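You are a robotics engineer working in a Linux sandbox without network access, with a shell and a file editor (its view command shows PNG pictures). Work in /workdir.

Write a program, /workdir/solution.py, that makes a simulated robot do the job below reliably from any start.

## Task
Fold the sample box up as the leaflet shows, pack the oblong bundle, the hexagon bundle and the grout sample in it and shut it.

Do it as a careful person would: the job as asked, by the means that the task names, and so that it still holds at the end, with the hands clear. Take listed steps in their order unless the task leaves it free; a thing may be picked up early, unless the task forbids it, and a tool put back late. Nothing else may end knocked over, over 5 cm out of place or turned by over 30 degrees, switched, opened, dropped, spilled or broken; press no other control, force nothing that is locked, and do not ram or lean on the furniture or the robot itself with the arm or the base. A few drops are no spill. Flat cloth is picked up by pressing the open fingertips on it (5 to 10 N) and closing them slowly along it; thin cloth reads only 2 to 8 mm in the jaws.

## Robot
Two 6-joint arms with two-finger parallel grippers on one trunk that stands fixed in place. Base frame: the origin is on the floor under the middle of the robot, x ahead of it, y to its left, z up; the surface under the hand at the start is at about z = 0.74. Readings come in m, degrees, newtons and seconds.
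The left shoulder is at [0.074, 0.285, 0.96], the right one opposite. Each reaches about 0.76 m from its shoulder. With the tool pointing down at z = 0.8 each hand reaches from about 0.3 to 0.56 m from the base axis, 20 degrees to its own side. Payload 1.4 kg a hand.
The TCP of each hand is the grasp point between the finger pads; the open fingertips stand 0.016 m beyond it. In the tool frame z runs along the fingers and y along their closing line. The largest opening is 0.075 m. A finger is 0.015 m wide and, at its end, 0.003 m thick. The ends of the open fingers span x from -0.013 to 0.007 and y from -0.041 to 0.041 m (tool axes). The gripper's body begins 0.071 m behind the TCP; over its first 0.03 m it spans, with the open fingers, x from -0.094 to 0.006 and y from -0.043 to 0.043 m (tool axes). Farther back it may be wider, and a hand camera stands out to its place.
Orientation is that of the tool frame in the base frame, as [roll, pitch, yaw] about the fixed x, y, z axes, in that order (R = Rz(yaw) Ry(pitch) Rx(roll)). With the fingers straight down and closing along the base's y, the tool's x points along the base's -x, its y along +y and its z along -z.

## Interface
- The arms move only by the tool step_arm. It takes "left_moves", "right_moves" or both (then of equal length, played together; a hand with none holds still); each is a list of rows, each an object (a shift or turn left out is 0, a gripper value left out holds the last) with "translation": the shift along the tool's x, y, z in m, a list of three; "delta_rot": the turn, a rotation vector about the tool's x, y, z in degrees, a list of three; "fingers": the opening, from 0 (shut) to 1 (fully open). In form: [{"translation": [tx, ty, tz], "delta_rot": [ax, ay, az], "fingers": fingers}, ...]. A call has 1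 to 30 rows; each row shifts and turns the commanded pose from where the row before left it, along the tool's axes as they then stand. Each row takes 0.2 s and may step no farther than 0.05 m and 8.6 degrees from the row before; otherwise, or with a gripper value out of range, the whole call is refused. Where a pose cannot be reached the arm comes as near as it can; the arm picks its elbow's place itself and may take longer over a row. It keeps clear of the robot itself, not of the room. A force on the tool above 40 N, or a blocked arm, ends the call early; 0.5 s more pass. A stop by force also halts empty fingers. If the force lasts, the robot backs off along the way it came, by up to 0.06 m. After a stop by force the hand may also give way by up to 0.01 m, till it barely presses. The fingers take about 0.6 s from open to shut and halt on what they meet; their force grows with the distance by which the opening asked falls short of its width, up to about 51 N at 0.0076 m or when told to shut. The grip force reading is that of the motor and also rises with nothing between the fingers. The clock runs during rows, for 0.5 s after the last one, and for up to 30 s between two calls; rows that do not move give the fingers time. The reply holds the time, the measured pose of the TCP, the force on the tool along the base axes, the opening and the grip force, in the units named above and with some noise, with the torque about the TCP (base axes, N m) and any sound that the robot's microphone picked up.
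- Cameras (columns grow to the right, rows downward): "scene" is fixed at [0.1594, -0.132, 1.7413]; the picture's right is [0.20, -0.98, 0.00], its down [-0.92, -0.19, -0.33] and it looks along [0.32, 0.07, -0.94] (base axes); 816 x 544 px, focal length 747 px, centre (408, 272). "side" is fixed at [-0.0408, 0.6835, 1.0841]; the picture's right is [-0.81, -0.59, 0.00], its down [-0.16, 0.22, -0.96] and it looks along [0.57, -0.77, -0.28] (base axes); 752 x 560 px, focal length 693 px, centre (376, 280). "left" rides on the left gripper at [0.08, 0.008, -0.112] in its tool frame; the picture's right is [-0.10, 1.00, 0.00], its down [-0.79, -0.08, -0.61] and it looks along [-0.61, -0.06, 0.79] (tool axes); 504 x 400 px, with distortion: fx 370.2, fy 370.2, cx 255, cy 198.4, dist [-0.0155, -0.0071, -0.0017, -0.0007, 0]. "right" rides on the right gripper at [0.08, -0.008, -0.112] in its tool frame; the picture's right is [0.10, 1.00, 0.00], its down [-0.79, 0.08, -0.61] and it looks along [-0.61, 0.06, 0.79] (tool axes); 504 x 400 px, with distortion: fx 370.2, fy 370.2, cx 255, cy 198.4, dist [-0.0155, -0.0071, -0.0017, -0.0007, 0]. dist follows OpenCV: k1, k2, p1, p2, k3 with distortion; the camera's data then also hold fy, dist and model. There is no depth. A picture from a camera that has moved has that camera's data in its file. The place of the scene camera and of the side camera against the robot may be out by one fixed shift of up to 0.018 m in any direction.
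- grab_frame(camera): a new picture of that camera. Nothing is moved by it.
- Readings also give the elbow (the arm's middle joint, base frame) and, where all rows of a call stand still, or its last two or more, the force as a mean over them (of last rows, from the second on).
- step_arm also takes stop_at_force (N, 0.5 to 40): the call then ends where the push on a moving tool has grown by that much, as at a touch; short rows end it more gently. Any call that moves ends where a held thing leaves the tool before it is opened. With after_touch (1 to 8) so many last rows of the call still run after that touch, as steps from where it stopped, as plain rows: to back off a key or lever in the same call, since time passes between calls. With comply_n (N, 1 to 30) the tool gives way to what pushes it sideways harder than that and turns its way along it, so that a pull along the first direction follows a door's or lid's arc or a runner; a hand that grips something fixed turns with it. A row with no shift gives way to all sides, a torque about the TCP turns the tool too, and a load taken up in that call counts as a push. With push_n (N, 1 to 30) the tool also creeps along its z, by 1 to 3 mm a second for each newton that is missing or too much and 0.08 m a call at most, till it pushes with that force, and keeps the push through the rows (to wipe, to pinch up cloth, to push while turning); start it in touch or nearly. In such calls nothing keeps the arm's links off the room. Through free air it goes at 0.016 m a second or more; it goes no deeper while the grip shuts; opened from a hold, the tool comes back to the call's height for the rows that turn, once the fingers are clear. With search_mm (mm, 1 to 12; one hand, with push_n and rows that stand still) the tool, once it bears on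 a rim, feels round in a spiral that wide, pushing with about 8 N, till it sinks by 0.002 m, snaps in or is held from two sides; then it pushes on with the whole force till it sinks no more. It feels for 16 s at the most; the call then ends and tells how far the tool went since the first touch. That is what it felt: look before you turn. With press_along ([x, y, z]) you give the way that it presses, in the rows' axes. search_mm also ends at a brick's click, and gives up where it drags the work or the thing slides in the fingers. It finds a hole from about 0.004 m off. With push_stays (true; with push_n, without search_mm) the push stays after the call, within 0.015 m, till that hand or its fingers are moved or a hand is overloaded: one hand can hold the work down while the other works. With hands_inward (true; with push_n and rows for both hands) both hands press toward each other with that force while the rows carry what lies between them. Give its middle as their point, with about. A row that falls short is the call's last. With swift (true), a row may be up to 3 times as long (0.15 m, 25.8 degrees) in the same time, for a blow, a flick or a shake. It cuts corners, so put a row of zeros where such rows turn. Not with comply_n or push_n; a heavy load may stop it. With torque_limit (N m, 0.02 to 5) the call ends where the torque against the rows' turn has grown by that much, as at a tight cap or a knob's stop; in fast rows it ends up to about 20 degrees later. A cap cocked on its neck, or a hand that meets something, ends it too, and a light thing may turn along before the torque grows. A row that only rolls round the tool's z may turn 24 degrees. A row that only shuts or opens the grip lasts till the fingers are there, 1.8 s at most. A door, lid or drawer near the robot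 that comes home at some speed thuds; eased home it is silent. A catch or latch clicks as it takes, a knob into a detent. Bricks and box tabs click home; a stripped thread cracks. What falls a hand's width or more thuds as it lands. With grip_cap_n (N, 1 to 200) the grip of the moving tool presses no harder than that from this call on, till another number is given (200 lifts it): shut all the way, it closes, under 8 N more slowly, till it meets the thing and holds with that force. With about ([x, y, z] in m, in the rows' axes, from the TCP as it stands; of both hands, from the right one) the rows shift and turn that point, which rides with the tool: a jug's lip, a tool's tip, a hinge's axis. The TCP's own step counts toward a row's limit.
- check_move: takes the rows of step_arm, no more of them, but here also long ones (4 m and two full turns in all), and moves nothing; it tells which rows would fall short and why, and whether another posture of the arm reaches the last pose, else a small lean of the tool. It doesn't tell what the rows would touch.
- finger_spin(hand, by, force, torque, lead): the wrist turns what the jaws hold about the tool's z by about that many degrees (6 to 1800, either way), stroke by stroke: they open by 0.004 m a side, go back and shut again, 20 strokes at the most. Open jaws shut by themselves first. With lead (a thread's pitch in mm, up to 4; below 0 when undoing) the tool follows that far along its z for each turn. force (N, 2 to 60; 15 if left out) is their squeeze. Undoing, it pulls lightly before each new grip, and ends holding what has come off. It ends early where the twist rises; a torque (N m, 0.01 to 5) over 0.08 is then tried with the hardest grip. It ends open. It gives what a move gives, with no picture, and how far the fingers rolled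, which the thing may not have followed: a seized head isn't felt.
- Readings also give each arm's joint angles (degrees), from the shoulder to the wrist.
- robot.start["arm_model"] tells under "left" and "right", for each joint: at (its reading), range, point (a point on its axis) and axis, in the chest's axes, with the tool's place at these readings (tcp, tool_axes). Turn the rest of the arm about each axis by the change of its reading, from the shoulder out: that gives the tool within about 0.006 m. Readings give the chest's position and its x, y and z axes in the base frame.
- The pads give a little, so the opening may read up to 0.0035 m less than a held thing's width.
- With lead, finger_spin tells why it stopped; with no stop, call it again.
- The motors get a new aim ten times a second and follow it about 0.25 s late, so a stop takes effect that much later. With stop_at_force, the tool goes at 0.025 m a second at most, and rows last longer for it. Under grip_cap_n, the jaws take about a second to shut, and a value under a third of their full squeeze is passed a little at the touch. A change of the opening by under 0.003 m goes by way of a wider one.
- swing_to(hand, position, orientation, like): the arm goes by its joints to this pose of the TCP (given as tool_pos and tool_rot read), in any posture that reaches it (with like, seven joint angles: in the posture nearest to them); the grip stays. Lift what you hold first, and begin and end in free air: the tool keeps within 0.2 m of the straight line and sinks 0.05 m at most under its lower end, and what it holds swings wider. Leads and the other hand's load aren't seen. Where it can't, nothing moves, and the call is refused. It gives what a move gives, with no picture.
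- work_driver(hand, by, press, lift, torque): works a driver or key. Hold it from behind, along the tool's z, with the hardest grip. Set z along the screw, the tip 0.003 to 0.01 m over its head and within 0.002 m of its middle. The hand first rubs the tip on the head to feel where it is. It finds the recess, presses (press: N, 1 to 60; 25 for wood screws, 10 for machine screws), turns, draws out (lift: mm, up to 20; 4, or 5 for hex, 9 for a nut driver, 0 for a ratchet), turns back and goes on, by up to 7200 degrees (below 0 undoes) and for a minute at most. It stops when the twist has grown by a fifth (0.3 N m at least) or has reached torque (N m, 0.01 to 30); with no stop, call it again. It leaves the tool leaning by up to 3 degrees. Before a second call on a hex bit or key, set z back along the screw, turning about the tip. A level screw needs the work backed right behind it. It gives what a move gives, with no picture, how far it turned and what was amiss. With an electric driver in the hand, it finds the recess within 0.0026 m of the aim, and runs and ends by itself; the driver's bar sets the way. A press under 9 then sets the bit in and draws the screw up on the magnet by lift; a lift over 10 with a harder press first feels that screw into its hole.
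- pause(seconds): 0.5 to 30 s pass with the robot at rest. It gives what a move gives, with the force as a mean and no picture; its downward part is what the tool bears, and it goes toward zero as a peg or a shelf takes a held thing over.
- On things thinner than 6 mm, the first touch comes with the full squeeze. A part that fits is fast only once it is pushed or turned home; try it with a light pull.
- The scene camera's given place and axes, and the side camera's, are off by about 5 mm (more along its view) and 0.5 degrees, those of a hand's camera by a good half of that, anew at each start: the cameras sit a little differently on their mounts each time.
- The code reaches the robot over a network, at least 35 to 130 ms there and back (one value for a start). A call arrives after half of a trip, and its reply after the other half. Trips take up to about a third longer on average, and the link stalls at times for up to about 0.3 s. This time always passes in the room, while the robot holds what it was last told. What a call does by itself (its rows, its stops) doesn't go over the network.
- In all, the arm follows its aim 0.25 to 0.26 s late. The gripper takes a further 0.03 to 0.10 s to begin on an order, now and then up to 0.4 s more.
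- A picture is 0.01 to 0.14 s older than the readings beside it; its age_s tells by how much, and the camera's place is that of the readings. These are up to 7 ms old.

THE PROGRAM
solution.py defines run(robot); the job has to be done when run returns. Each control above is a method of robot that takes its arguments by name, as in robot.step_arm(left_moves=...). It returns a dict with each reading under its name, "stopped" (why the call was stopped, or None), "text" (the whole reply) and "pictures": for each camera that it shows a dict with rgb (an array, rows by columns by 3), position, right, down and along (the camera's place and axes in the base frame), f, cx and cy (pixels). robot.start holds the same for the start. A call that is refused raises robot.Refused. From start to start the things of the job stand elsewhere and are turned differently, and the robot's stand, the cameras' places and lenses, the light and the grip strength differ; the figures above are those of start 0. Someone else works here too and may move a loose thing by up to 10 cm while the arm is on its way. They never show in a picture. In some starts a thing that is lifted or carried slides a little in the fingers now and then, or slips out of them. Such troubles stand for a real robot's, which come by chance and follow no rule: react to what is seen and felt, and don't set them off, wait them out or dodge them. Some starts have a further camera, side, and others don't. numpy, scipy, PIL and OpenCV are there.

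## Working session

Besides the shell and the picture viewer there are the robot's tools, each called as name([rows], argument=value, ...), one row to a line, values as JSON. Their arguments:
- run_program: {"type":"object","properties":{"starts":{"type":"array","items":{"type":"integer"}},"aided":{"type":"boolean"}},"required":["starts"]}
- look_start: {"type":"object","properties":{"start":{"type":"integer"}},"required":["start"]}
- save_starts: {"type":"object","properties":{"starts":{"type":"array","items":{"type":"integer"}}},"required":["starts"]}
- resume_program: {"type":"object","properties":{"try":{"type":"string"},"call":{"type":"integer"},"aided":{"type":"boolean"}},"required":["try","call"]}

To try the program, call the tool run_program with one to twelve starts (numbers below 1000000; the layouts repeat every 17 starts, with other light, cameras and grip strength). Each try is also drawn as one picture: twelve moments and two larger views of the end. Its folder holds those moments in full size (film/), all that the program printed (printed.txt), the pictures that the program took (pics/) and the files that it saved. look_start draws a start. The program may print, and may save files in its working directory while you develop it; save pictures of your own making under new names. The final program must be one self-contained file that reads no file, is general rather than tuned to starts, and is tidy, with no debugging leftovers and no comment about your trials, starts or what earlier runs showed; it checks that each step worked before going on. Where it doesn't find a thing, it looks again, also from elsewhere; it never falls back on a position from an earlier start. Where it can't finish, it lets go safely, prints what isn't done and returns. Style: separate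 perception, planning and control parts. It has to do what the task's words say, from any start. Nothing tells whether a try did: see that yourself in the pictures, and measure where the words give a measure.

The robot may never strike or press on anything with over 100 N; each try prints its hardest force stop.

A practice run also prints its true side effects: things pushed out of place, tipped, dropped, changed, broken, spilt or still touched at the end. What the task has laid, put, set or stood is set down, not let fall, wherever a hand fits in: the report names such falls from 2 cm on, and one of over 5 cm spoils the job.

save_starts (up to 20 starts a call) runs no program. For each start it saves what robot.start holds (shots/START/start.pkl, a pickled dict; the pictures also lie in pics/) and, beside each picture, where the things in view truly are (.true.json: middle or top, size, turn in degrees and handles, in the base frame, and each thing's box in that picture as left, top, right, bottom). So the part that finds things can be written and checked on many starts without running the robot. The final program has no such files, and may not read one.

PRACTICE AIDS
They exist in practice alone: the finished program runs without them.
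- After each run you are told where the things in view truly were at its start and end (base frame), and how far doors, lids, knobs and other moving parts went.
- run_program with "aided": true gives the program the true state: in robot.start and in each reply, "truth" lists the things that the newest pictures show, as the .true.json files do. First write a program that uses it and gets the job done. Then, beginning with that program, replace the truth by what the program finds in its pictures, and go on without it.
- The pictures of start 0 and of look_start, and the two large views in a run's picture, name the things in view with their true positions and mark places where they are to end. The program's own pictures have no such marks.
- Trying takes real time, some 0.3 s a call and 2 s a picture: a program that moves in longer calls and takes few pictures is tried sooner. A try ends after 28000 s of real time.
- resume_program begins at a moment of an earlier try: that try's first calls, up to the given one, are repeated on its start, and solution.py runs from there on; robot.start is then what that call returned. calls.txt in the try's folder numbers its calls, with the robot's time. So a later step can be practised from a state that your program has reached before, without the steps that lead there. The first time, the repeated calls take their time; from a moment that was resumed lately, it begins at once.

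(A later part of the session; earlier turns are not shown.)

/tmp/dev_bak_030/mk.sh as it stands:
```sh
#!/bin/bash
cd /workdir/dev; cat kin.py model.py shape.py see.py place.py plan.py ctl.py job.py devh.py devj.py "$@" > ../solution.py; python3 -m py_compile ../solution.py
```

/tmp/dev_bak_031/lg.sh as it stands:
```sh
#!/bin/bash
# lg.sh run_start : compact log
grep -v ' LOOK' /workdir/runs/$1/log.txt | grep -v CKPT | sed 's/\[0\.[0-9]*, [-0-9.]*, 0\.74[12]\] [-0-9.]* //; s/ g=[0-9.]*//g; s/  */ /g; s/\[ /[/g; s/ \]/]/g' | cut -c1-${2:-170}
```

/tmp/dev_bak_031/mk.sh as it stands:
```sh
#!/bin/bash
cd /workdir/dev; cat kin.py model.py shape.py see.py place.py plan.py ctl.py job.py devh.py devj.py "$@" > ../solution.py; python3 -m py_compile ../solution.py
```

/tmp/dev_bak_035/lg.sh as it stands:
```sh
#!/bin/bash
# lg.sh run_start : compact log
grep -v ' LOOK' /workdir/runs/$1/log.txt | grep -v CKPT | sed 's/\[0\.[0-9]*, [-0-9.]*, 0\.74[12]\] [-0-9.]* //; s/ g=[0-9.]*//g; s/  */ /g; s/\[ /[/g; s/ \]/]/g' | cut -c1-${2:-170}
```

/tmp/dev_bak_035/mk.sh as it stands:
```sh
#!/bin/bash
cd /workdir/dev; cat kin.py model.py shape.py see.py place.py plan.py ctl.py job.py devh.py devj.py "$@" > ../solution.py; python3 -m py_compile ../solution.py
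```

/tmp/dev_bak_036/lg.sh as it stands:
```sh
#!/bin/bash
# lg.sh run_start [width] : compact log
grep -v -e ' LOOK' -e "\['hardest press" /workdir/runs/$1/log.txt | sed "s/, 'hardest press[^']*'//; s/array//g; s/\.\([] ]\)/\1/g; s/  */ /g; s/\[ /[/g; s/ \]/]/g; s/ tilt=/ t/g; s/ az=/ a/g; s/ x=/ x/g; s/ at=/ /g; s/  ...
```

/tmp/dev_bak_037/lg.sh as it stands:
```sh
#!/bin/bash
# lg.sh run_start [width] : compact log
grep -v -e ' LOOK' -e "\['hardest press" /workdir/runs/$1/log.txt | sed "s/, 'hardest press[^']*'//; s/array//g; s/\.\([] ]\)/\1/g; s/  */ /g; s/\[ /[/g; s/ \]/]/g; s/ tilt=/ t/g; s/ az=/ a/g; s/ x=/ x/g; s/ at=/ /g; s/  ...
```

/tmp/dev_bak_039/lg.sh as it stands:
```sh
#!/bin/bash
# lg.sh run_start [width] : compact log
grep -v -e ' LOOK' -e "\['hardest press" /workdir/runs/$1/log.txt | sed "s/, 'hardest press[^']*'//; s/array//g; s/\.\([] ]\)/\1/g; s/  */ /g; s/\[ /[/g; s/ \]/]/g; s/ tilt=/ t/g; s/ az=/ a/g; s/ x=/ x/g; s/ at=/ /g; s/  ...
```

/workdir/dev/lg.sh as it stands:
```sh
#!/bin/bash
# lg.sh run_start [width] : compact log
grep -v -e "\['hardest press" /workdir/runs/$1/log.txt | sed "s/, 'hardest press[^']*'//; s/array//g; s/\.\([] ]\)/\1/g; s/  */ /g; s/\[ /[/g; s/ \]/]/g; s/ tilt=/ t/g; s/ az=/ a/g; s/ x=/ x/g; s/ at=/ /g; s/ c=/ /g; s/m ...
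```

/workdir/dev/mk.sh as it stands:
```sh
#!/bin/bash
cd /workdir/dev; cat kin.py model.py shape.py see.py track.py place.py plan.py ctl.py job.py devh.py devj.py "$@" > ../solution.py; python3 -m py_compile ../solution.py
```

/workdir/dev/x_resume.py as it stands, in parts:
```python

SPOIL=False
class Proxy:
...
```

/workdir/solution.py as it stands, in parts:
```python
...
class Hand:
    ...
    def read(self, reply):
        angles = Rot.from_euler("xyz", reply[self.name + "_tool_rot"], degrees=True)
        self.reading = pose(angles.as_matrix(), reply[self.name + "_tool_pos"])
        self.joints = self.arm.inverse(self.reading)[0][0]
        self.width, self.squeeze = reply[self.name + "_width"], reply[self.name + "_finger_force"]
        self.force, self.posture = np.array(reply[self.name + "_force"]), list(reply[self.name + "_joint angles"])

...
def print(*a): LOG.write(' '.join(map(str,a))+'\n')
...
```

```bash
cd /workdir; cut -c1-1200 /tmp/fk.txt; r=$(ls -t runs | head -1); echo $r; dev/lg.sh $r 120 | tail -n +9
```

```text
carry grout 1.30;carry hexagon 1.83;carry oblong 2.51;lift near 27 0.05;near 1.04;slide [35.  5. 30.] 1 0.00;lift far 27 0.36;far 1.88;lift front 27 0.10;near front ear 0.98;slide [35. -1. 10.] 1 0.00;far front ear 1.14;slide [43.  5. 40.] 1 0.00;near back ear 1.16;slide [35. -1. 10.] 1 0.00;far back ear 1.31;front 0.32;roll 1.00;roll 2.04;slide [41. -7. 30.] 1 0.00;lift far wing 27 0.26;far wing 1.50;slide [ 47. -10.  30.] 1 0.00;lift near wing 27 0.05;near wing 2.71;lift flap 27 0.05;flap 0.60;slide [39. -7. 10.] 1 0.00;lid lift 1.20;back 0.68;carry oblong 0.42;carry hexagon 0.83;carry grout 0.22;raise 0.18;tuck 0.77;flap bend {'back': 2, 'lid': 0, 'flap': 122} 0.13;raise 0.23;tuck 0.90;tuck 0.66;
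DONE shutting the lid 858 t=1387 cpu=94
059_start158
P 29 tuck 1.08 r 0.94 0.0 t28 a-180 x180 | l 0.08 0.0 t12 a60 x-151
35 L lrs 0-0 95-12 137-0 box -1 3 0 
 56 over flap=60 0
62 L lrs 58-1 81-0 77-0 box -3 5 0 back=94/90 lid=55/59
 65 7/88 at -3 -83 116 FF [-0 -0.6 -1.4] miss 3 4 5 w57 | 60 60 90
 67 9/88 at -3 -82 117 FF [-0.6 -0.2 -0.3] miss 3 3 2 w57 | 60 60 90
 69 16/88 at -3 -80 112 FF [-0.7 0.4 -0.3] miss 3 2 0 w57 | 68 60 90
 71 23/88 at -4 -75 106 FF [-0.7 1 -0.6] miss 4 1 1 w53 | 82 60 90
 73 30/88 at -4 -69 102 FF [-0.7 1.8 -0.6] miss 4 1 1 w49 | 93 61 89
 75 37/88 at -4 -60 101 FF [-0.7 2.6 -0.5] miss 4 -2 -0 w43 | 107 59 88
 77 44/88 at -4 -46 105 FF [-0.8 3.6 -0.1] miss 4 -9 -3 w37 | 124 56 88
 79 45/88 at -4 -47 103 FF [-0.9 2.7 -0.2] miss 4 -9 -2 w37 | 124 57 88
 81 47/88 at -4 -48 102 FF [-1 1.9 -0.1] miss 5 -8 -2 w37 | 124 58 88
 83 48/88 at -4 -50 101 FF [-1 1.4 -0.1] miss 4 -7 -3 w37 | 124 58 88
 85 49/88 at -4 -52 98 FF [-0.9 1.2 -0.5] miss 5 -5 -1 w37 | 123 59 88
 87 53/88 at -4 -54 95 FF [-0.8 1.3 -0.5] miss 4 -5 -1 w37 | 122 61 88
 89 57/88 at -4 -54 92 FF [-0.8 1.4 -0.5] miss 5 -6 -2 w37 | 122 63 88
 91 59/88 at -4 -57 89 FF [-0.6 1.4 -0.8] miss 5 -4 -1 w37 | 121 64 88
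 93 65/88 at -5 -57 83 FF [-0.6 1.5 -0.7] miss 5 -5 -0 w37 | 121 67 88
 95 69/88 at -5 -58 79 FF [-0.6 1.7 -0.5] miss 5 -5 -1 w37 | 120 69 88
 97 73/88 at -5 -59 76 FF [-0.7 1.8 -0.3] miss 5 -5 -1 w34 | 125 70 89
 99 77/88 at -5 -59 72 FF [-0.7 1.8 -0.1] miss 5 -5 -1 w34 | 125 72 89
 101 81/88 at -5 -60 68 FF [-0.7 1.8 0] miss 5 -5 -1 w34 | 125 74 89
 103 85/88 at -5 -60 63 FF [-0.7 1.8 0.1] miss 5 -4 -1 w34 | 125 75 89
 105 88/88 at -5 -60 60 FF [-0.7 1.8 0.2] miss 5 -5 -1 w34 | 125 77 89
 107 88/88 at -5 -60 60 FF [-0.7 1.9 0.4] miss 5 -5 -1 w34 | 125 77 89
 109 88/88 at -5 -60 60 FF [-0.8 1.9 0.5] miss 5 -5 -1 w34 | 125 77 89
 111 88/88 at -5 -60 60 FF [-0.8 1.9 0.6] miss 5 -5 -1 w34 | 125 77 89
 114 tucked back=89 flap=125 lid=77 0 l: w=0.2 [-3 2 -0] r: w=34.3 [5 -5 -1]
 117 closed back=89 flap=114 lid=84 0 l: w=0.2 [-2 2 -0] r: w=35.2 [6 -4 3]
 119 8/17 at -8 -42 58 FF [-0 -0.1 -3.4] miss 8 -1 6 w60 | 90 90 89
 121 11/17 at -8 -42 56 FF [-0.8 -0.3 -1.8] miss 8 0 4 w60 | 90 90 89
 123 17/17 at -8 -42 53 FF [-1.2 -0.3 -0.8] miss 9 -0 2 w60 | 88 92 89
 125 17/17 at -8 -42 52 FF [-1.4 -0.3 -0.6] miss 9 -0 2 w60 | 88 92 89
 128 pressed back=89 flap=88 lid=92 0 l: w=0.2 [-4 1 1] r: w=60.3 [9 -0 2]
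137 L lrs 137-3 158-4 116-7 box -1 1 0 back=88/89 lid=89/93
DONE shutting the lid 138 t=1546 cpu=16
```

```bash
cd /workdir; sed -i 's/^SPOIL=False/SPOIL=True/' dev/x_resume.py; dev/mk.sh x_resume.py x_start158.py; python3 dev/build.py; sync
```

```text
3090 lines
```

resume_program(try="056_start158", call=1001, aided=true)

```text
start 158: the program ran to its end; ended at 1565 s after 160 calls; force stops 0; side effects: none; picture: runs/060_start158/film.png
truly, at the start (base frame, m): sample box middle [0.359, 0.128, 0.741], turned 54.0 degrees; oblong bundle middle [0.662, 0.043, 0.75], turned -24.0 degrees; sample box inside top [0.358, 0.129, 0.743], turned 54.0 degrees; hexagon bundle middle [0.569, -0.095, 0.75], turned 142.0 degrees; grout sample middle [0.526, -0.173, 0.755], turned 129.0 degrees; sample box back wall middle [0.272, 0.19, 0.741], turned to -0.0 degrees (shut 90.0, open 0.0); sample box right side middle [0.428, 0.222, 0.741], turned to 0.0 degrees (shut 90.0, open 0.0); sample box right back ear middle [0.341, 0.285, 0.741], turned to 0.0 degrees (shut 90.0, open 0.0); sample box front wall middle [0.446, 0.065, 0.741], turned to -0.0 degrees (shut 90.0, open 0.0); sample box lid middle [0.19, 0.25, 0.741], turned to 0.0 degrees (shut 90.0, open 0.0); sample box right front ear middle [0.515, 0.159, 0.741], turned to -0.0 degrees (shut 90.0, open 0.0); sample box left side middle [0.291, 0.033, 0.741], turned to 0.0 degrees (shut 90.0, open 0.0); sample box left back ear middle [0.204, 0.095, 0.741], turned to 0.0 degrees (shut 90.0, open 0.0); sample box right lid wing middle [0.25, 0.339, 0.741], turned to 0.0 degrees (shut 90.0, open 0.0); sample box wall top middle [0.47, 0.048, 0.741], turned to -0.0 degrees (shut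 90.0, open 0.0); sample box left front ear middle [0.378, -0.03, 0.741], turned to -0.0 degrees (shut 90.0, open 0.0)
truly, at the end (base frame, m): sample box middle [0.402, -0.019, 0.741], turned 27.0 degrees; oblong bundle middle [0.363, -0.028, 0.753], turned -63.0 degrees; sample box inside top [0.401, -0.017, 0.743], turned 27.0 degrees; hexagon bundle middle [0.417, 0.036, 0.753], turned 58.0 degrees; grout sample middle [0.443, -0.02, 0.758], turned -62.0 degrees; sample box wall top middle [0.438, -0.089, 0.793], turned to 89.7 degrees (shut 90.0, open 0.0); sample box lid middle [0.399, -0.012, 0.795], turned to 90.7 degrees (shut 90.0, open 0.0); sample box back wall middle [0.365, 0.055, 0.767], turned to 87.4 degrees (shut 90.0, open 0.0); sample box lid flap middle [0.434, -0.081, 0.776], turned to 88.7 degrees (shut 90.0, open 0.0); sample box right back ear middle [0.423, 0.08, 0.767], turned to 89.4 degrees (shut 90.0, open 0.0); sample box inner wall middle [0.436, -0.085, 0.767], turned to 89.5 degrees (shut 90.0, open 0.0); sample box front wall middle [0.439, -0.092, 0.767], turned to 89.4 degrees (shut 90.0, open 0.0); sample box left lid wing middle [0.326, -0.053, 0.776], turned to 99.3 degrees (shut 90.0, open 0.0); sample box left back ear middle [0.31, 0.023, 0.767], turned to 89.4 degrees (shut 90.0, open 0.0); sample box left side middle [0.32, -0.06, 0.767], turned to 89.4 degrees (shut 90.0, open 0.0); sample box right lid wing middle [0.476, 0.023, 0.776], turned to 96.3 degrees (shut 90.0, open 0.0)
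truly, parts that move: sample box back wall turns from 90 (shut) to 0 (open) degrees: -0 at the start, -0 to 90.5 on the way, 87.4 at the end; sample box right side turns from 90 (shut) to 0 (open) degrees: 0 at the start, 0 to 89.5 on the way, 89.4 at the end; sample box right back ear turns from 90 (shut) to 0 (open) degrees: 0 at the start, 0 to 90 on the way, 89.4 at the end; sample box front wall turns from 90 (shut) to 0 (open) degrees: -0 at the start, -0 to 89.4 on the way, 89.4 at the end; sample box lid turns from 90 (shut) to 0 (open) degrees: 0 at the start, 0 to 91.1 on the way, 90.7 at the end; sample box right front ear turns from 90 (shut) to 0 (open) degrees: -0 at the start, -0 to 89.6 on the way, 89.6 at the end; sample box left side turns from 90 (shut) to 0 (open) degrees: 0 at the start, 0 to 89.8 on the way, 89.4 at the end; sample box left back ear turns from 90 (shut) to 0 (open) degrees: 0 at the start, 0 to 90 on the way, 89.4 at the end
```

```bash
cd /workdir; r=$(ls -t runs | head -1); echo $r; dev/lg.sh $r 120 | tail -n +12 | head -70
```

```text
060_start158
63 L lrs 61-2 68-0 81-0 box -2 4 0 back=93/90 lid=58/60
 66 7/82 at -2 -78 117 FF [-0 -0.4 -1.6] miss 2 4 4 w51 | 60 61 90
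 68 10/82 at -2 -74 117 FF [-0.5 0.3 -1] miss 2 2 2 w51 | 65 61 90
 70 17/82 at -5 -67 111 FF [-0.6 1.5 -1.1] miss 5 -0 3 w47 | 76 64 89
 72 23/82 at -4 -59 109 FF [-0.9 2.8 -0.6] miss 4 -2 1 w42 | 61 71 89
shutting the lid: the finger has slipped off the flap
 77 7/68 at -3 -89 95 FF [-0 -0.4 -1.4] miss 3 5 3 w57 | 63 69 90
 79 10/68 at -3 -88 94 FF [-0.3 0.1 -0.8] miss 3 3 2 w57 | 65 70 88
 81 15/68 at -3 -85 89 FF [-0.5 0.7 -0.7] miss 3 2 1 w57 | 70 74 86
 83 22/68 at -4 -80 84 FF [-0.6 1.4 -0.7] miss 4 1 2 w53 | 80 75 86
 85 29/68 at -4 -74 81 FF [-0.6 2.1 -0.6] miss 4 2 1 w49 | 92 75 86
 87 36/68 at -4 -67 80 FF [-0.7 3.1 -0.2] miss 4 1 1 w45 | 110 75 86
 89 43/68 at -5 -51 86 FF [-0.7 4.1 0.3] miss 5 -8 -4 w38 | 128 65 86
 91 45/68 at -5 -51 85 FF [-0.7 3.4 0.1] miss 5 -8 -3 w38 | 128 66 86
 93 46/68 at -6 -51 82 FF [-0.9 2.6 0] miss 6 -8 -2 w37 | 130 66 87
 95 48/68 at -6 -52 81 FF [-1.2 1.8 0.3] miss 6 -8 -2 w38 | 129 67 87
 97 49/68 at -6 -52 80 FF [-1.1 1.8 0.3] miss 6 -8 -2 w38 | 129 67 87
 99 50/68 at -6 -53 79 FF [-1 1.7 0.1] miss 6 -8 -3 w38 | 129 68 87
 101 52/68 at -6 -53 77 FF [-0.8 1.7 -0.1] miss 6 -8 -2 w38 | 128 70 86
 103 53/68 at -6 -54 76 FF [-0.8 1.7 -0] miss 6 -8 -2 w38 | 128 70 86
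 105 55/68 at -6 -55 75 FF [-0.7 1.7 -0.1] miss 6 -7 -2 w38 | 128 71 86
 107 56/68 at -6 -54 73 FF [-0.7 1.7 -0.3] miss 6 -8 -2 w34 | 134 72 87
 109 57/68 at -6 -54 72 FF [-0.7 1.8 -0.3] miss 6 -8 -2 w34 | 133 73 86
 111 59/68 at -6 -55 70 FF [-0.6 1.7 -0.4] miss 6 -7 -2 w34 | 133 74 86
 113 60/68 at -6 -55 69 FF [-0.6 1.8 -0.3] miss 6 -7 -2 w34 | 133 75 86
 115 62/68 at -6 -54 67 FF [-0.6 1.8 -0.3] miss 6 -8 -1 w34 | 133 75 86
 117 63/68 at -6 -55 66 FF [-0.7 1.8 0] miss 6 -7 -2 w34 | 133 76 86
 119 64/68 at -6 -55 65 FF [-0.7 1.8 0] miss 6 -7 -2 w34 | 133 76 86
 121 66/68 at -6 -55 64 FF [-0.6 1.8 0] miss 6 -7 -3 w34 | 133 77 86
 123 67/68 at -7 -56 63 FF [-0.6 1.8 -0] miss 7 -7 -3 w34 | 133 77 86
 125 68/68 at -6 -56 62 FF [-0.6 1.8 -0.2] miss 6 -7 -3 w34 | 133 77 86
 127 68/68 at -7 -56 61 FF [-0.5 1.8 -0.4] miss 7 -7 -2 w34 | 133 78 86
 129 68/68 at -7 -56 61 FF [-0.6 1.8 -0.4] miss 7 -7 -2 w34 | 133 78 86
 131 68/68 at -7 -56 61 FF [-0.6 1.8 -0.5] miss 7 -7 -2 w34 | 133 78 86
 133 68/68 at -7 -56 60 FF [-0.6 1.8 -0.5] miss 7 -7 -1 w34 | 133 78 86
 136 tucked back=86 flap=133 lid=78 0 l: w=0.0 [-3 4 -1] r: w=33.9 [7 -7 -2]
 139 closed back=86 flap=125 lid=79 0 l: w=0.0 [-3 4 -1] r: w=36.1 [7 -9 -6]
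 141 8/17 at -9 -42 56 FF [-0 -0.1 -3.4] miss 10 -0 8 w61 | 91 89 90
 143 10/17 at -9 -42 56 FF [-1 -0.3 -1.4] miss 9 -0 6 w61 | 91 90 90
 145 13/17 at -9 -42 56 FF [-1.7 -0.4 0.2] miss 9 -1 3 w61 | 90 90 90
 147 17/17 at -9 -42 54 FF [-2 -0.5 0.7] miss 10 -1 1 w61 | 90 91 90
 150 pressed back=90 flap=90 lid=91 0 l: w=0.0 [-6 2 0] r: w=60.6 [9 -1 1]
159 L lrs 118-5 152-3 118-4 box -1 2 0 back=85/87 lid=93/91
DONE shutting the lid 160 t=1563 cpu=17
```

```bash
cd /workdir; python3 dev/build.py -w; grep -n "TEST\|Spoil\|pickle\|open(" solution.py; wc -l solution.py; python3 -c "import ast;ast.parse(open('solution.py').read());import solution;print('ok')"; mkdir -p bak/061; cp solution.py bak/061/; sync; diff bak/056/solution.py solution.py | head -200
```

```text
3090 lines
3089 solution.py
ok
1531c1531
< TUCK_SPAN, TUCK_GRIP, TUCKED = 0.064, 0.028, 116
---
> TUCK_SPAN, TUCK_GRIP, BEND_GRIP, TUCKED = 0.064, 0.028, 0.038, 116
1561c1561
< def tuck_stations(level, place, start):
---
> def tuck_stations(level, place, start, lowered=LOWERED["lid"]):
1564c1564,1565
<     the rear one presses the lid home. The fore finger gives the flap free only once the lid is well down."""
---
>     the rear one presses the lid home. The fore finger bears far from the crease while it bends the flap, or the lid
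>     would dip under it, and it gives the flap free only once the lid is well down."""
1568c1569
<     def station(angles, fore=None, bending=False, width=None, push=NONE):
---
>     def station(angles, fore=None, grip=None, width=None, push=NONE):
1573,1576c1574,1576
<         if bending:
<             fore = apply(frames["flap"], [0, FLAP_V + TUCK_GRIP, 0])
<             force = force + 0.6 * frames["flap"][:3, 2] * crease_moment("flap", state["flap"],
<                                                                         start["flap"]) / TUCK_GRIP
---
>         if grip:
>             fore = apply(frames["flap"], [0, FLAP_V + grip, 0])
>             force = force + 0.6 * frames["flap"][:3, 2] * crease_moment("flap", state["flap"], start["flap"]) / grip
1585c1585
<     bent = max(start["lid"], min(start["lid"] + 6, LOWERED["lid"]))
---
>     bent, low = max(start["lid"], min(start["lid"] + 6, lowered)), {"back": 90, "lid": lowered}
1587,1589c1587,1592
<     pull += [station({"back": 90, "lid": lid}) for lid in np.linspace(bent, LOWERED["lid"], 5)[1:]]
<     tuck = [station({**LOWERED, "flap": flap}, bending=True) for flap in np.linspace(start["flap"] - 8, TUCKED, 6)]
<     over = [station({**LOWERED, "flap": start["flap"] - 22}, bending=True, width=width)
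---
>     pull += [station({"back": 90, "lid": lid}) for lid in np.linspace(bent, lowered, 5)[1:]]
>     states = [{**low, "flap": flap} for flap in np.linspace(start["flap"] - 8, TUCKED, 6)]
>     states += [{"back": 90, "lid": lid, "flap": TUCKED} for lid in np.linspace(lowered, 78, 4)[1:]]
>     grips = TUCK_GRIP + (BEND_GRIP - TUCK_GRIP) * np.array([0, 0.6, 1, 1, 1, 0.6, 0.2, 0, 0])
>     tuck = [station(state, grip=grip) for state, grip in zip(states, grips)]
>     over = [station({**low, "flap": start["flap"] - 22}, grip=TUCK_GRIP, width=width)
1591,1592c1594
<     return pull, over + tuck[:1], tuck + [station({"back": 90, "lid": lid, "flap": TUCKED}, bending=True)
<                                           for lid in (65, 72, 78)], press
---
>     return pull, over + tuck[:1], tuck, press
1707a1710,1711
> # The room that the box keeps from other things, from the table's edge and from the robot: by choice, and at a pinch.
> SPARE_ROOMS = np.array([(0.018, 0.018, 0.018), (0.009, 0, 0.009), (0.003, -0.015, 0)])
1738,1739c1742,1743
< def free_slides(scene, goals):
<     """Which of these stands the box reaches in a straight slide, well on the table and clear of all that is on it."""
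---
> def free_slides(scene, goals, spare):
>     """Which of these stands the box reaches in a straight slide, with this room to spare."""
1751c1755
<     free = np.flatnonzero((rooms(goals) > 0.018).all(1))
---
>     free = np.flatnonzero((rooms(goals) > spare).all(1))
1754c1758
<                      np.minimum(rooms(here) - 0.002, 0.014)).all(1)] if len(free) else free
---
>                      np.minimum(rooms(here) - 0.002, spare - 0.004)).all(1)] if len(free) else free
1758c1762
< def plan_stand(scene, work, cost_of, good, tried=16):
---
> def plan_stand(scene, work, cost_of, good):
1766d1769
<     order[~free_slides(scene, STANDS)] = np.inf
1769,1773c1772,1780
<     for k, stand in enumerate(STANDS[unlike(order, STANDS * STAND_SCALE, tried, 0.045)]):
<         cost = cost_of(scene.but(box=standing(stand)[0]))
<         if cost + 0.5 < best[0]:
<             best = (cost + 0.5, stand)
<         if best[0] < good + 0.5 + 0.12 * k:
---
>     for spare, tried, spacing in zip(SPARE_ROOMS, (16, 30, 40), (0.045, 0.02, 0.02)):
>         for k, i in enumerate(unlike(np.where(free_slides(scene, STANDS, spare), order, np.inf), STANDS * STAND_SCALE,
>                                      tried, spacing)):
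>             order[i], cost = np.inf, cost_of(scene.but(box=standing(STANDS[i])[0]))
>             if cost + 0.5 < best[0]:
>                 best = (cost + 0.5, STANDS[i])
>             if best[0] < good + 0.5 + 0.12 * k:
>                 break
>         if best[0] < (good + 2.5 if scene.whim > 1 else np.inf):
2534,2535c2541,2543
<     def drive(self, worker, holder, steps, along, stride=0.012, most=13.0):
<         """Work along the steps stride by stride, adding to their force whatever keeps the hand on its way."""
---
>     def drive(self, worker, holder, steps, along, stride=0.012, most=13.0, slippery=0.0):
>         """Work along the steps stride by stride, adding to their force whatever keeps the hand on its way.
>         Tells the last step, or None if the hand has slipped off within the slippery share of the way."""
2540c2548
<         goal, off, stays, extra = 0.0, 0.0, 0, NONE
---
>         goal, off, stays, extra, miss = 0.0, 0.0, 0, NONE, NONE
2551c2559,2561
<             miss = self.rig.miss(hand, step.at)
---
>             before, miss = miss, self.rig.miss(hand, step.at)
>             if goal < slippery * way[-1] and min(-miss @ unit(step.force), (before - miss) @ unit(step.force)) > 0.012:
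>                 return None
2721,2724c2731,2732
<         level, place = worker.made_of
<         stages, rear = tuck_stations(level[None], np.array([place]), self.belief.angles()), np.sign(level[1, 1])
<         pull, over, tuck, press = [[self.step(tools[0], force, width, (0, finger * rear * width / 2, TIP)) for tools,
<                                     width, force, _ in stations] for stations, finger in zip(stages, (1, 1, -1, 1))]
---
>         start = self.belief.angles()
>         pull, over, tuck, press = self.tuck_steps(worker, start)
2728c2736
<         self.expect({name: stages[0][-1][3][name] for name in LOWERED}, 3)
---
>         self.expect(LOWERED if over else {"back": 89, "lid": start["lid"]}, 3)
2731,2733c2739
<             self.stroke(0.05, worker, None, over)
<             if self.rig.hands[worker.hand].width > over[-1].fingers * OPEN + 0.006:
<                 raise Trouble("the finger has caught on the flap's edge")
---
>             self.reach_over(worker, over)
2741c2747
<             self.drive(worker, holder, tuck, X, 0.007, 16)
---
>             self.bend_in(worker, holder, start, tuck)
2753a2760,2783
>     def tuck_steps(self, worker, start, lowered=LOWERED["lid"]):
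>         level, place = worker.made_of
>         stages, rear = tuck_stations(level[None], np.array([place]), start, lowered), np.sign(level[1, 1])
>         return [[self.step(tools[0], force, width, (0, finger * rear * width / 2, TIP)) for tools, width, force,
>                  _ in stations] for stations, finger in zip(stages, (1, 1, -1, 1))]
> 
>     def reach_over(self, worker, over):
>         self.stroke(0.05, worker, None, over)
>         if self.rig.hands[worker.hand].width > over[-1].fingers * OPEN + 0.006:
>             raise Trouble("the finger has caught on the flap's edge")
> 
>     def bend_in(self, worker, holder, start, tuck):
>         """Bend the flap in. A finger that slips over its crease takes it anew, with the lid as low as it has dipped."""
>         for lowered in (66, 68, None):
>             if self.drive(worker, holder, tuck, X, 0.007, 16, 0.55):
>                 return
>             if lowered is None:
>                 raise Trouble("the finger keeps slipping off the flap")
>             print("shutting the lid: the finger has slipped off the flap")
>             pull, over, tuck, _ = self.tuck_steps(worker, start, lowered)
>             self.stroke(0.06, worker, holder,
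>                         [Step(raised(pull[-1].tool, up), fingers=1.0) for up in (0.012, 0.012, 0)])
>             self.reach_over(worker, over)
> 
2754a2785
>         """A lid that has been laid flat again springs back farther, but it can be pulled over from there too."""
2758c2789
<         if angle("back") < 30 or angle("back") + angle("lid") < 52:
---
>         if angle("back") + angle("lid") < 32:
```

run_program(starts=[173,174,175,176,177,178,179,180,184,186])

```text
start 173: the program ran to its end; ended at 1385 s after 1031 calls; force stops 2, the hardest at 40 N; side effects: none; picture: runs/061_start173/film.png
truly, at the start (base frame, m): sample box middle [0.386, 0.162, 0.741], turned 14.0 degrees; oblong bundle middle [0.377, -0.187, 0.75], turned -127.0 degrees; sample box inside top [0.385, 0.164, 0.743], turned 14.0 degrees; hexagon bundle middle [0.243, -0.056, 0.75], turned 60.0 degrees; grout sample middle [0.504, -0.123, 0.755], turned -17.0 degrees; sample box back wall middle [0.359, 0.266, 0.741], turned to -0.0 degrees (shut 90.0, open 0.0); sample box left side middle [0.272, 0.133, 0.741], turned to 0.0 degrees (shut 90.0, open 0.0); sample box left back ear middle [0.246, 0.236, 0.741], turned to 0.0 degrees (shut 90.0, open 0.0); sample box front wall middle [0.413, 0.058, 0.741], turned to -0.0 degrees (shut 90.0, open 0.0); sample box left front ear middle [0.299, 0.029, 0.741], turned to -0.0 degrees (shut 90.0, open 0.0); sample box right side middle [0.499, 0.192, 0.741], turned to 0.0 degrees (shut 90.0, open 0.0); sample box right back ear middle [0.472, 0.295, 0.741], turned to 0.0 degrees (shut 90.0, open 0.0); sample box inner wall middle [0.427, 0.003, 0.741], turned to -0.0 degrees (shut 90.0, open 0.0);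 sample box wall top middle [0.42, 0.03, 0.741], turned to -0.0 degrees (shut 90.0, open 0.0); sample box lid middle [0.334, 0.365, 0.741], turned to 0.0 degrees (shut 90.0, open 0.0); sample box left lid wing middle [0.229, 0.341, 0.741], turned to 0.0 degrees (shut 90.0, open 0.0)
truly, at the end (base frame, m): sample box middle [0.447, -0.098, 0.741], turned 0.0 degrees; oblong bundle middle [0.412, -0.089, 0.753], turned -90.0 degrees; sample box inside top [0.447, -0.097, 0.743], turned 0.0 degrees; grout sample middle [0.479, -0.124, 0.758], turned 88.0 degrees; sample box wall top middle [0.446, -0.177, 0.793], turned to 87.4 degrees (shut 90.0, open 0.0); sample box lid middle [0.447, -0.092, 0.79], turned to 93.9 degrees (shut 90.0, open 0.0); sample box inner wall middle [0.446, -0.173, 0.768], turned to 91.7 degrees (shut 90.0, open 0.0); sample box front wall middle [0.446, -0.18, 0.767], turned to 89.4 degrees (shut 90.0, open 0.0); sample box lid flap middle [0.446, -0.169, 0.766], turned to 85.9 degrees (shut 90.0, open 0.0); sample box left front ear middle [0.384, -0.177, 0.767], turned to 89.6 degrees (shut 90.0, open 0.0); sample box right front ear middle [0.508, -0.177, 0.767], turned to 89.6 degrees (shut 90.0, open 0.0); sample box left lid wing middle [0.363, -0.094, 0.77], turned to 100.3 degrees (shut 90.0, open 0.0); sample box left side middle [0.355, -0.098, 0.767], turned to 89.6 degrees (shut 90.0, open 0.0); sample box right lid wing middle [0.531, -0.094, 0.77], turned to 98.6 degrees (shut 90.0, open 0.0); sample box right side middle [0.538, -0.098, 0.767], turned to 90.4 degrees (shut 90.0, open 0.0); sample box back wall middle [0.447, -0.016, 0.767], turned to 88.1 degrees (shut 90.0, open 0.0)
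truly, parts that move: sample box back wall turns from 90 (shut) to 0 (open) degrees: -0 at the start, -1.7 to 90.5 on the way, 88.1 at the end; sample box left side turns from 90 (shut) to 0 (open) degrees: 0 at the start, 0 to 145.7 on the way, 89.6 at the end; sample box left back ear turns from 90 (shut) to 0 (open) degrees: 0 at the start, -26.5 to 149.7 on the way, 89.5 at the end; sample box front wall turns from 90 (shut) to 0 (open) degrees: -0 at the start, -0.3 to 90.6 on the way, 89.4 at the end; sample box left front ear turns from 90 (shut) to 0 (open) degrees: -0 at the start, -24.9 to 150 on the way, 89.6 at the end; sample box right side turns from 90 (shut) to 0 (open) degrees: 0 at the start, 0 to 159.9 on the way, 90.4 at the end; sample box right back ear turns from 90 (shut) to 0 (open) degrees: 0 at the start, -74.6 to 150.4 on the way, 89.5 at the end; sample box inner wall turns from 90 (shut) to 0 (open) degrees: -0 at the start, -0.2 to 133.7 on the way, 91.7 at the end
The box is folded, packed and shut.

start 174: the program ran to its end; ended at 1454 s after 1046 calls; force stops 2, the hardest at 40 N; side effects: none; picture: runs/061_start174/film.png
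truly, at the start (base frame, m): sample box middle [0.311, 0.165, 0.741], turned -18.0 degrees; oblong bundle middle [0.37, -0.219, 0.75], turned 160.0 degrees; sample box inside top [0.311, 0.166, 0.743], turned -18.0 degrees; hexagon bundle middle [0.319, -0.109, 0.75], turned 167.0 degrees; grout sample middle [0.614, -0.173, 0.755], turned 133.0 degrees; sample box front wall middle [0.279, 0.062, 0.741], turned to -0.0 degrees (shut 90.0, open 0.0); sample box wall top middle [0.27, 0.035, 0.741], turned to -0.0 degrees (shut 90.0, open 0.0); sample box right front ear middle [0.39, 0.027, 0.741], turned to -0.0 degrees (shut 90.0, open 0.0); sample box inner wall middle [0.261, 0.008, 0.741], turned to -0.0 degrees (shut 90.0, open 0.0); sample box right side middle [0.423, 0.129, 0.741], turned to 0.0 degrees (shut 90.0, open 0.0); sample box left front ear middle [0.167, 0.097, 0.741], turned to -0.0 degrees (shut 90.0, open 0.0); sample box left side middle [0.199, 0.2, 0.741], turned to 0.0 degrees (shut 90.0, open 0.0); sample box back wall middle [0.343, 0.267, 0.741], turned to -0.0 degrees (shut 90.0, open 0.0); sample box right back ear middle [0.455, 0.231, 0.741], turned to 0.0 degrees (shut 90.0, open 0.0); leaflet middle [0.615, 0.106, 0.873], turned -85.0 degrees; sample box left back ear middle [0.231, 0.302, 0.741], turned to 0.0 degrees (shut 90.0, open 0.0)
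truly, at the end (base frame, m): sample box middle [0.373, -0.087, 0.741], turned -3.0 degrees; oblong bundle middle [0.337, -0.072, 0.753], turned -94.0 degrees; sample box inside top [0.373, -0.086, 0.743], turned -3.0 degrees; hexagon bundle middle [0.41, -0.047, 0.753], turned -94.0 degrees; grout sample middle [0.406, -0.113, 0.758], turned 141.0 degrees; sample box wall top middle [0.368, -0.166, 0.793], turned to 85.6 degrees (shut 90.0, open 0.0); sample box lid middle [0.374, -0.08, 0.795], turned to 90.5 degrees (shut 90.0, open 0.0); sample box lid flap middle [0.369, -0.157, 0.777], turned to 88.8 degrees (shut 90.0, open 0.0); sample box inner wall middle [0.369, -0.162, 0.768], turned to 93.5 degrees (shut 90.0, open 0.0); sample box front wall middle [0.368, -0.169, 0.767], turned to 89.5 degrees (shut 90.0, open 0.0); sample box left front ear middle [0.306, -0.162, 0.767], turned to 89.6 degrees (shut 90.0, open 0.0); sample box right front ear middle [0.431, -0.169, 0.767], turned to 89.6 degrees (shut 90.0, open 0.0); sample box left lid wing middle [0.29, -0.079, 0.776], turned to 101.4 degrees (shut 90.0, open 0.0); sample box right lid wing middle [0.457, -0.089, 0.776], turned to 98.1 degrees (shut 90.0, open 0.0); sample box left side middle [0.281, -0.082, 0.767], turned to 89.4 degrees (shut 90.0, open 0.0); sample box right side middle [0.465, -0.093, 0.767], turned to 89.4 degrees (shut 90.0, open 0.0)
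truly, parts that move: sample box front wall turns from 90 (shut) to 0 (open) degrees: -0 at the start, -0.3 to 90.5 on the way, 89.5 at the end; sample box wall top turns from 90 (shut) to 0 (open) degrees: -0 at the start, -0 to 88.1 on the way, 85.6 at the end; sample box right front ear turns from 90 (shut) to 0 (open) degrees: -0 at the start, -29 to 150.3 on the way, 89.6 at the end; sample box inner wall turns from 90 (shut) to 0 (open) degrees: -0 at the start, -0 to 128.6 on the way, 93.5 at the end; sample box right side turns from 90 (shut) to 0 (open) degrees: 0 at the start, 0 to 147.1 on the way, 89.4 at the end; sample box left front ear turns from 90 (shut) to 0 (open) degrees: -0 at the start, -22.1 to 150.1 on the way, 89.6 at the end; sample box left side turns from 90 (shut) to 0 (open) degrees: 0 at the start, -0.2 to 145.2 on the way, 89.4 at the end; sample box back wall turns from 90 (shut) to 0 (open) degrees: -0 at the start, -2.1 to 90.5 on the way, 87.4 at the end
the far side: a move was stopped: stopped in row 1 (right hand): the arm was blocked (hand on something outside); the commanded pose is now the measured one
the near side: a move was stopped: stopped in row 2 (left hand): the force on the tool passed its limit at 40 N (the readings are from after the stop); the commanded pose is now the measured one
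The box is folded, packed and shut.

start 175: the program ran to its end; ended at 1402 s after 1037 calls; force stops 1, the hardest at 40 N; side effects: none; picture: runs/061_start175/film.png
truly, at the start (base frame, m): sample box middle [0.359, 0.128, 0.741], turned 54.0 degrees; oblong bundle middle [0.662, 0.043, 0.75], turned -24.0 degrees; sample box inside top [0.358, 0.129, 0.743], turned 54.0 degrees; hexagon bundle middle [0.569, -0.095, 0.75], turned 142.0 degrees; grout sample middle [0.526, -0.173, 0.755], turned 129.0 degrees; sample box back wall middle [0.272, 0.19, 0.741], turned to -0.0 degrees (shut 90.0, open 0.0); sample box left front ear middle [0.378, -0.03, 0.741], turned to -0.0 degrees (shut 90.0, open 0.0); sample box left side middle [0.291, 0.033, 0.741], turned to 0.0 degrees (shut 90.0, open 0.0); sample box left back ear middle [0.204, 0.095, 0.741], turned to 0.0 degrees (shut 90.0, open 0.0); sample box right side middle [0.428, 0.222, 0.741], turned to 0.0 degrees (shut 90.0, open 0.0); sample box front wall middle [0.446, 0.065, 0.741], turned to -0.0 degrees (shut 90.0, open 0.0); sample box right back ear middle [0.341, 0.285, 0.741], turned to 0.0 degrees (shut 90.0, open 0.0); sample box lid middle [0.19, 0.25, 0.741], turned to 0.0 degrees (shut 90.0, open 0.0); sample box wall top middle [0.47, 0.048, 0.741], turned to -0.0 degrees (shut 90.0, open 0.0); sample box left lid wing middle [0.125, 0.166, 0.741], turned to 0.0 degrees (shut 90.0, open 0.0); sample box right front ear middle [0.515, 0.159, 0.741], turned to -0.0 degrees (shut 90.0, open 0.0)
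truly, at the end (base frame, m): sample box middle [0.4, -0.026, 0.741], turned 21.0 degrees; oblong bundle middle [0.362, -0.029, 0.753], turned -69.0 degrees; sample box inside top [0.4, -0.025, 0.743], turned 21.0 degrees; hexagon bundle middle [0.42, 0.023, 0.753], turned 51.0 degrees; grout sample middle [0.44, -0.033, 0.758], turned -99.0 degrees; sample box wall top middle [0.428, -0.1, 0.793], turned to 88.6 degrees (shut 90.0, open 0.0); sample box left front ear middle [0.37, -0.122, 0.767], turned to 89.6 degrees (shut 90.0, open 0.0); sample box back wall middle [0.371, 0.051, 0.767], turned to 87.9 degrees (shut 90.0, open 0.0); sample box lid middle [0.398, -0.02, 0.79], turned to 93.9 degrees (shut 90.0, open 0.0); sample box front wall middle [0.429, -0.103, 0.767], turned to 89.4 degrees (shut 90.0, open 0.0); sample box inner wall middle [0.427, -0.096, 0.768], turned to 90.6 degrees (shut 90.0, open 0.0); sample box lid flap middle [0.425, -0.092, 0.767], turned to 85.9 degrees (shut 90.0, open 0.0); sample box left back ear middle [0.313, 0.024, 0.767], turned to 89.5 degrees (shut 90.0, open 0.0); sample box left lid wing middle [0.321, -0.052, 0.771], turned to 101.7 degrees (shut 90.0, open 0.0); sample box left side middle [0.315, -0.059, 0.767], turned to 89.6 degrees (shut 90.0, open 0.0); sample box right lid wing middle [0.477, 0.008, 0.771], turned to 98.5 degrees (shut 90.0, open 0.0)
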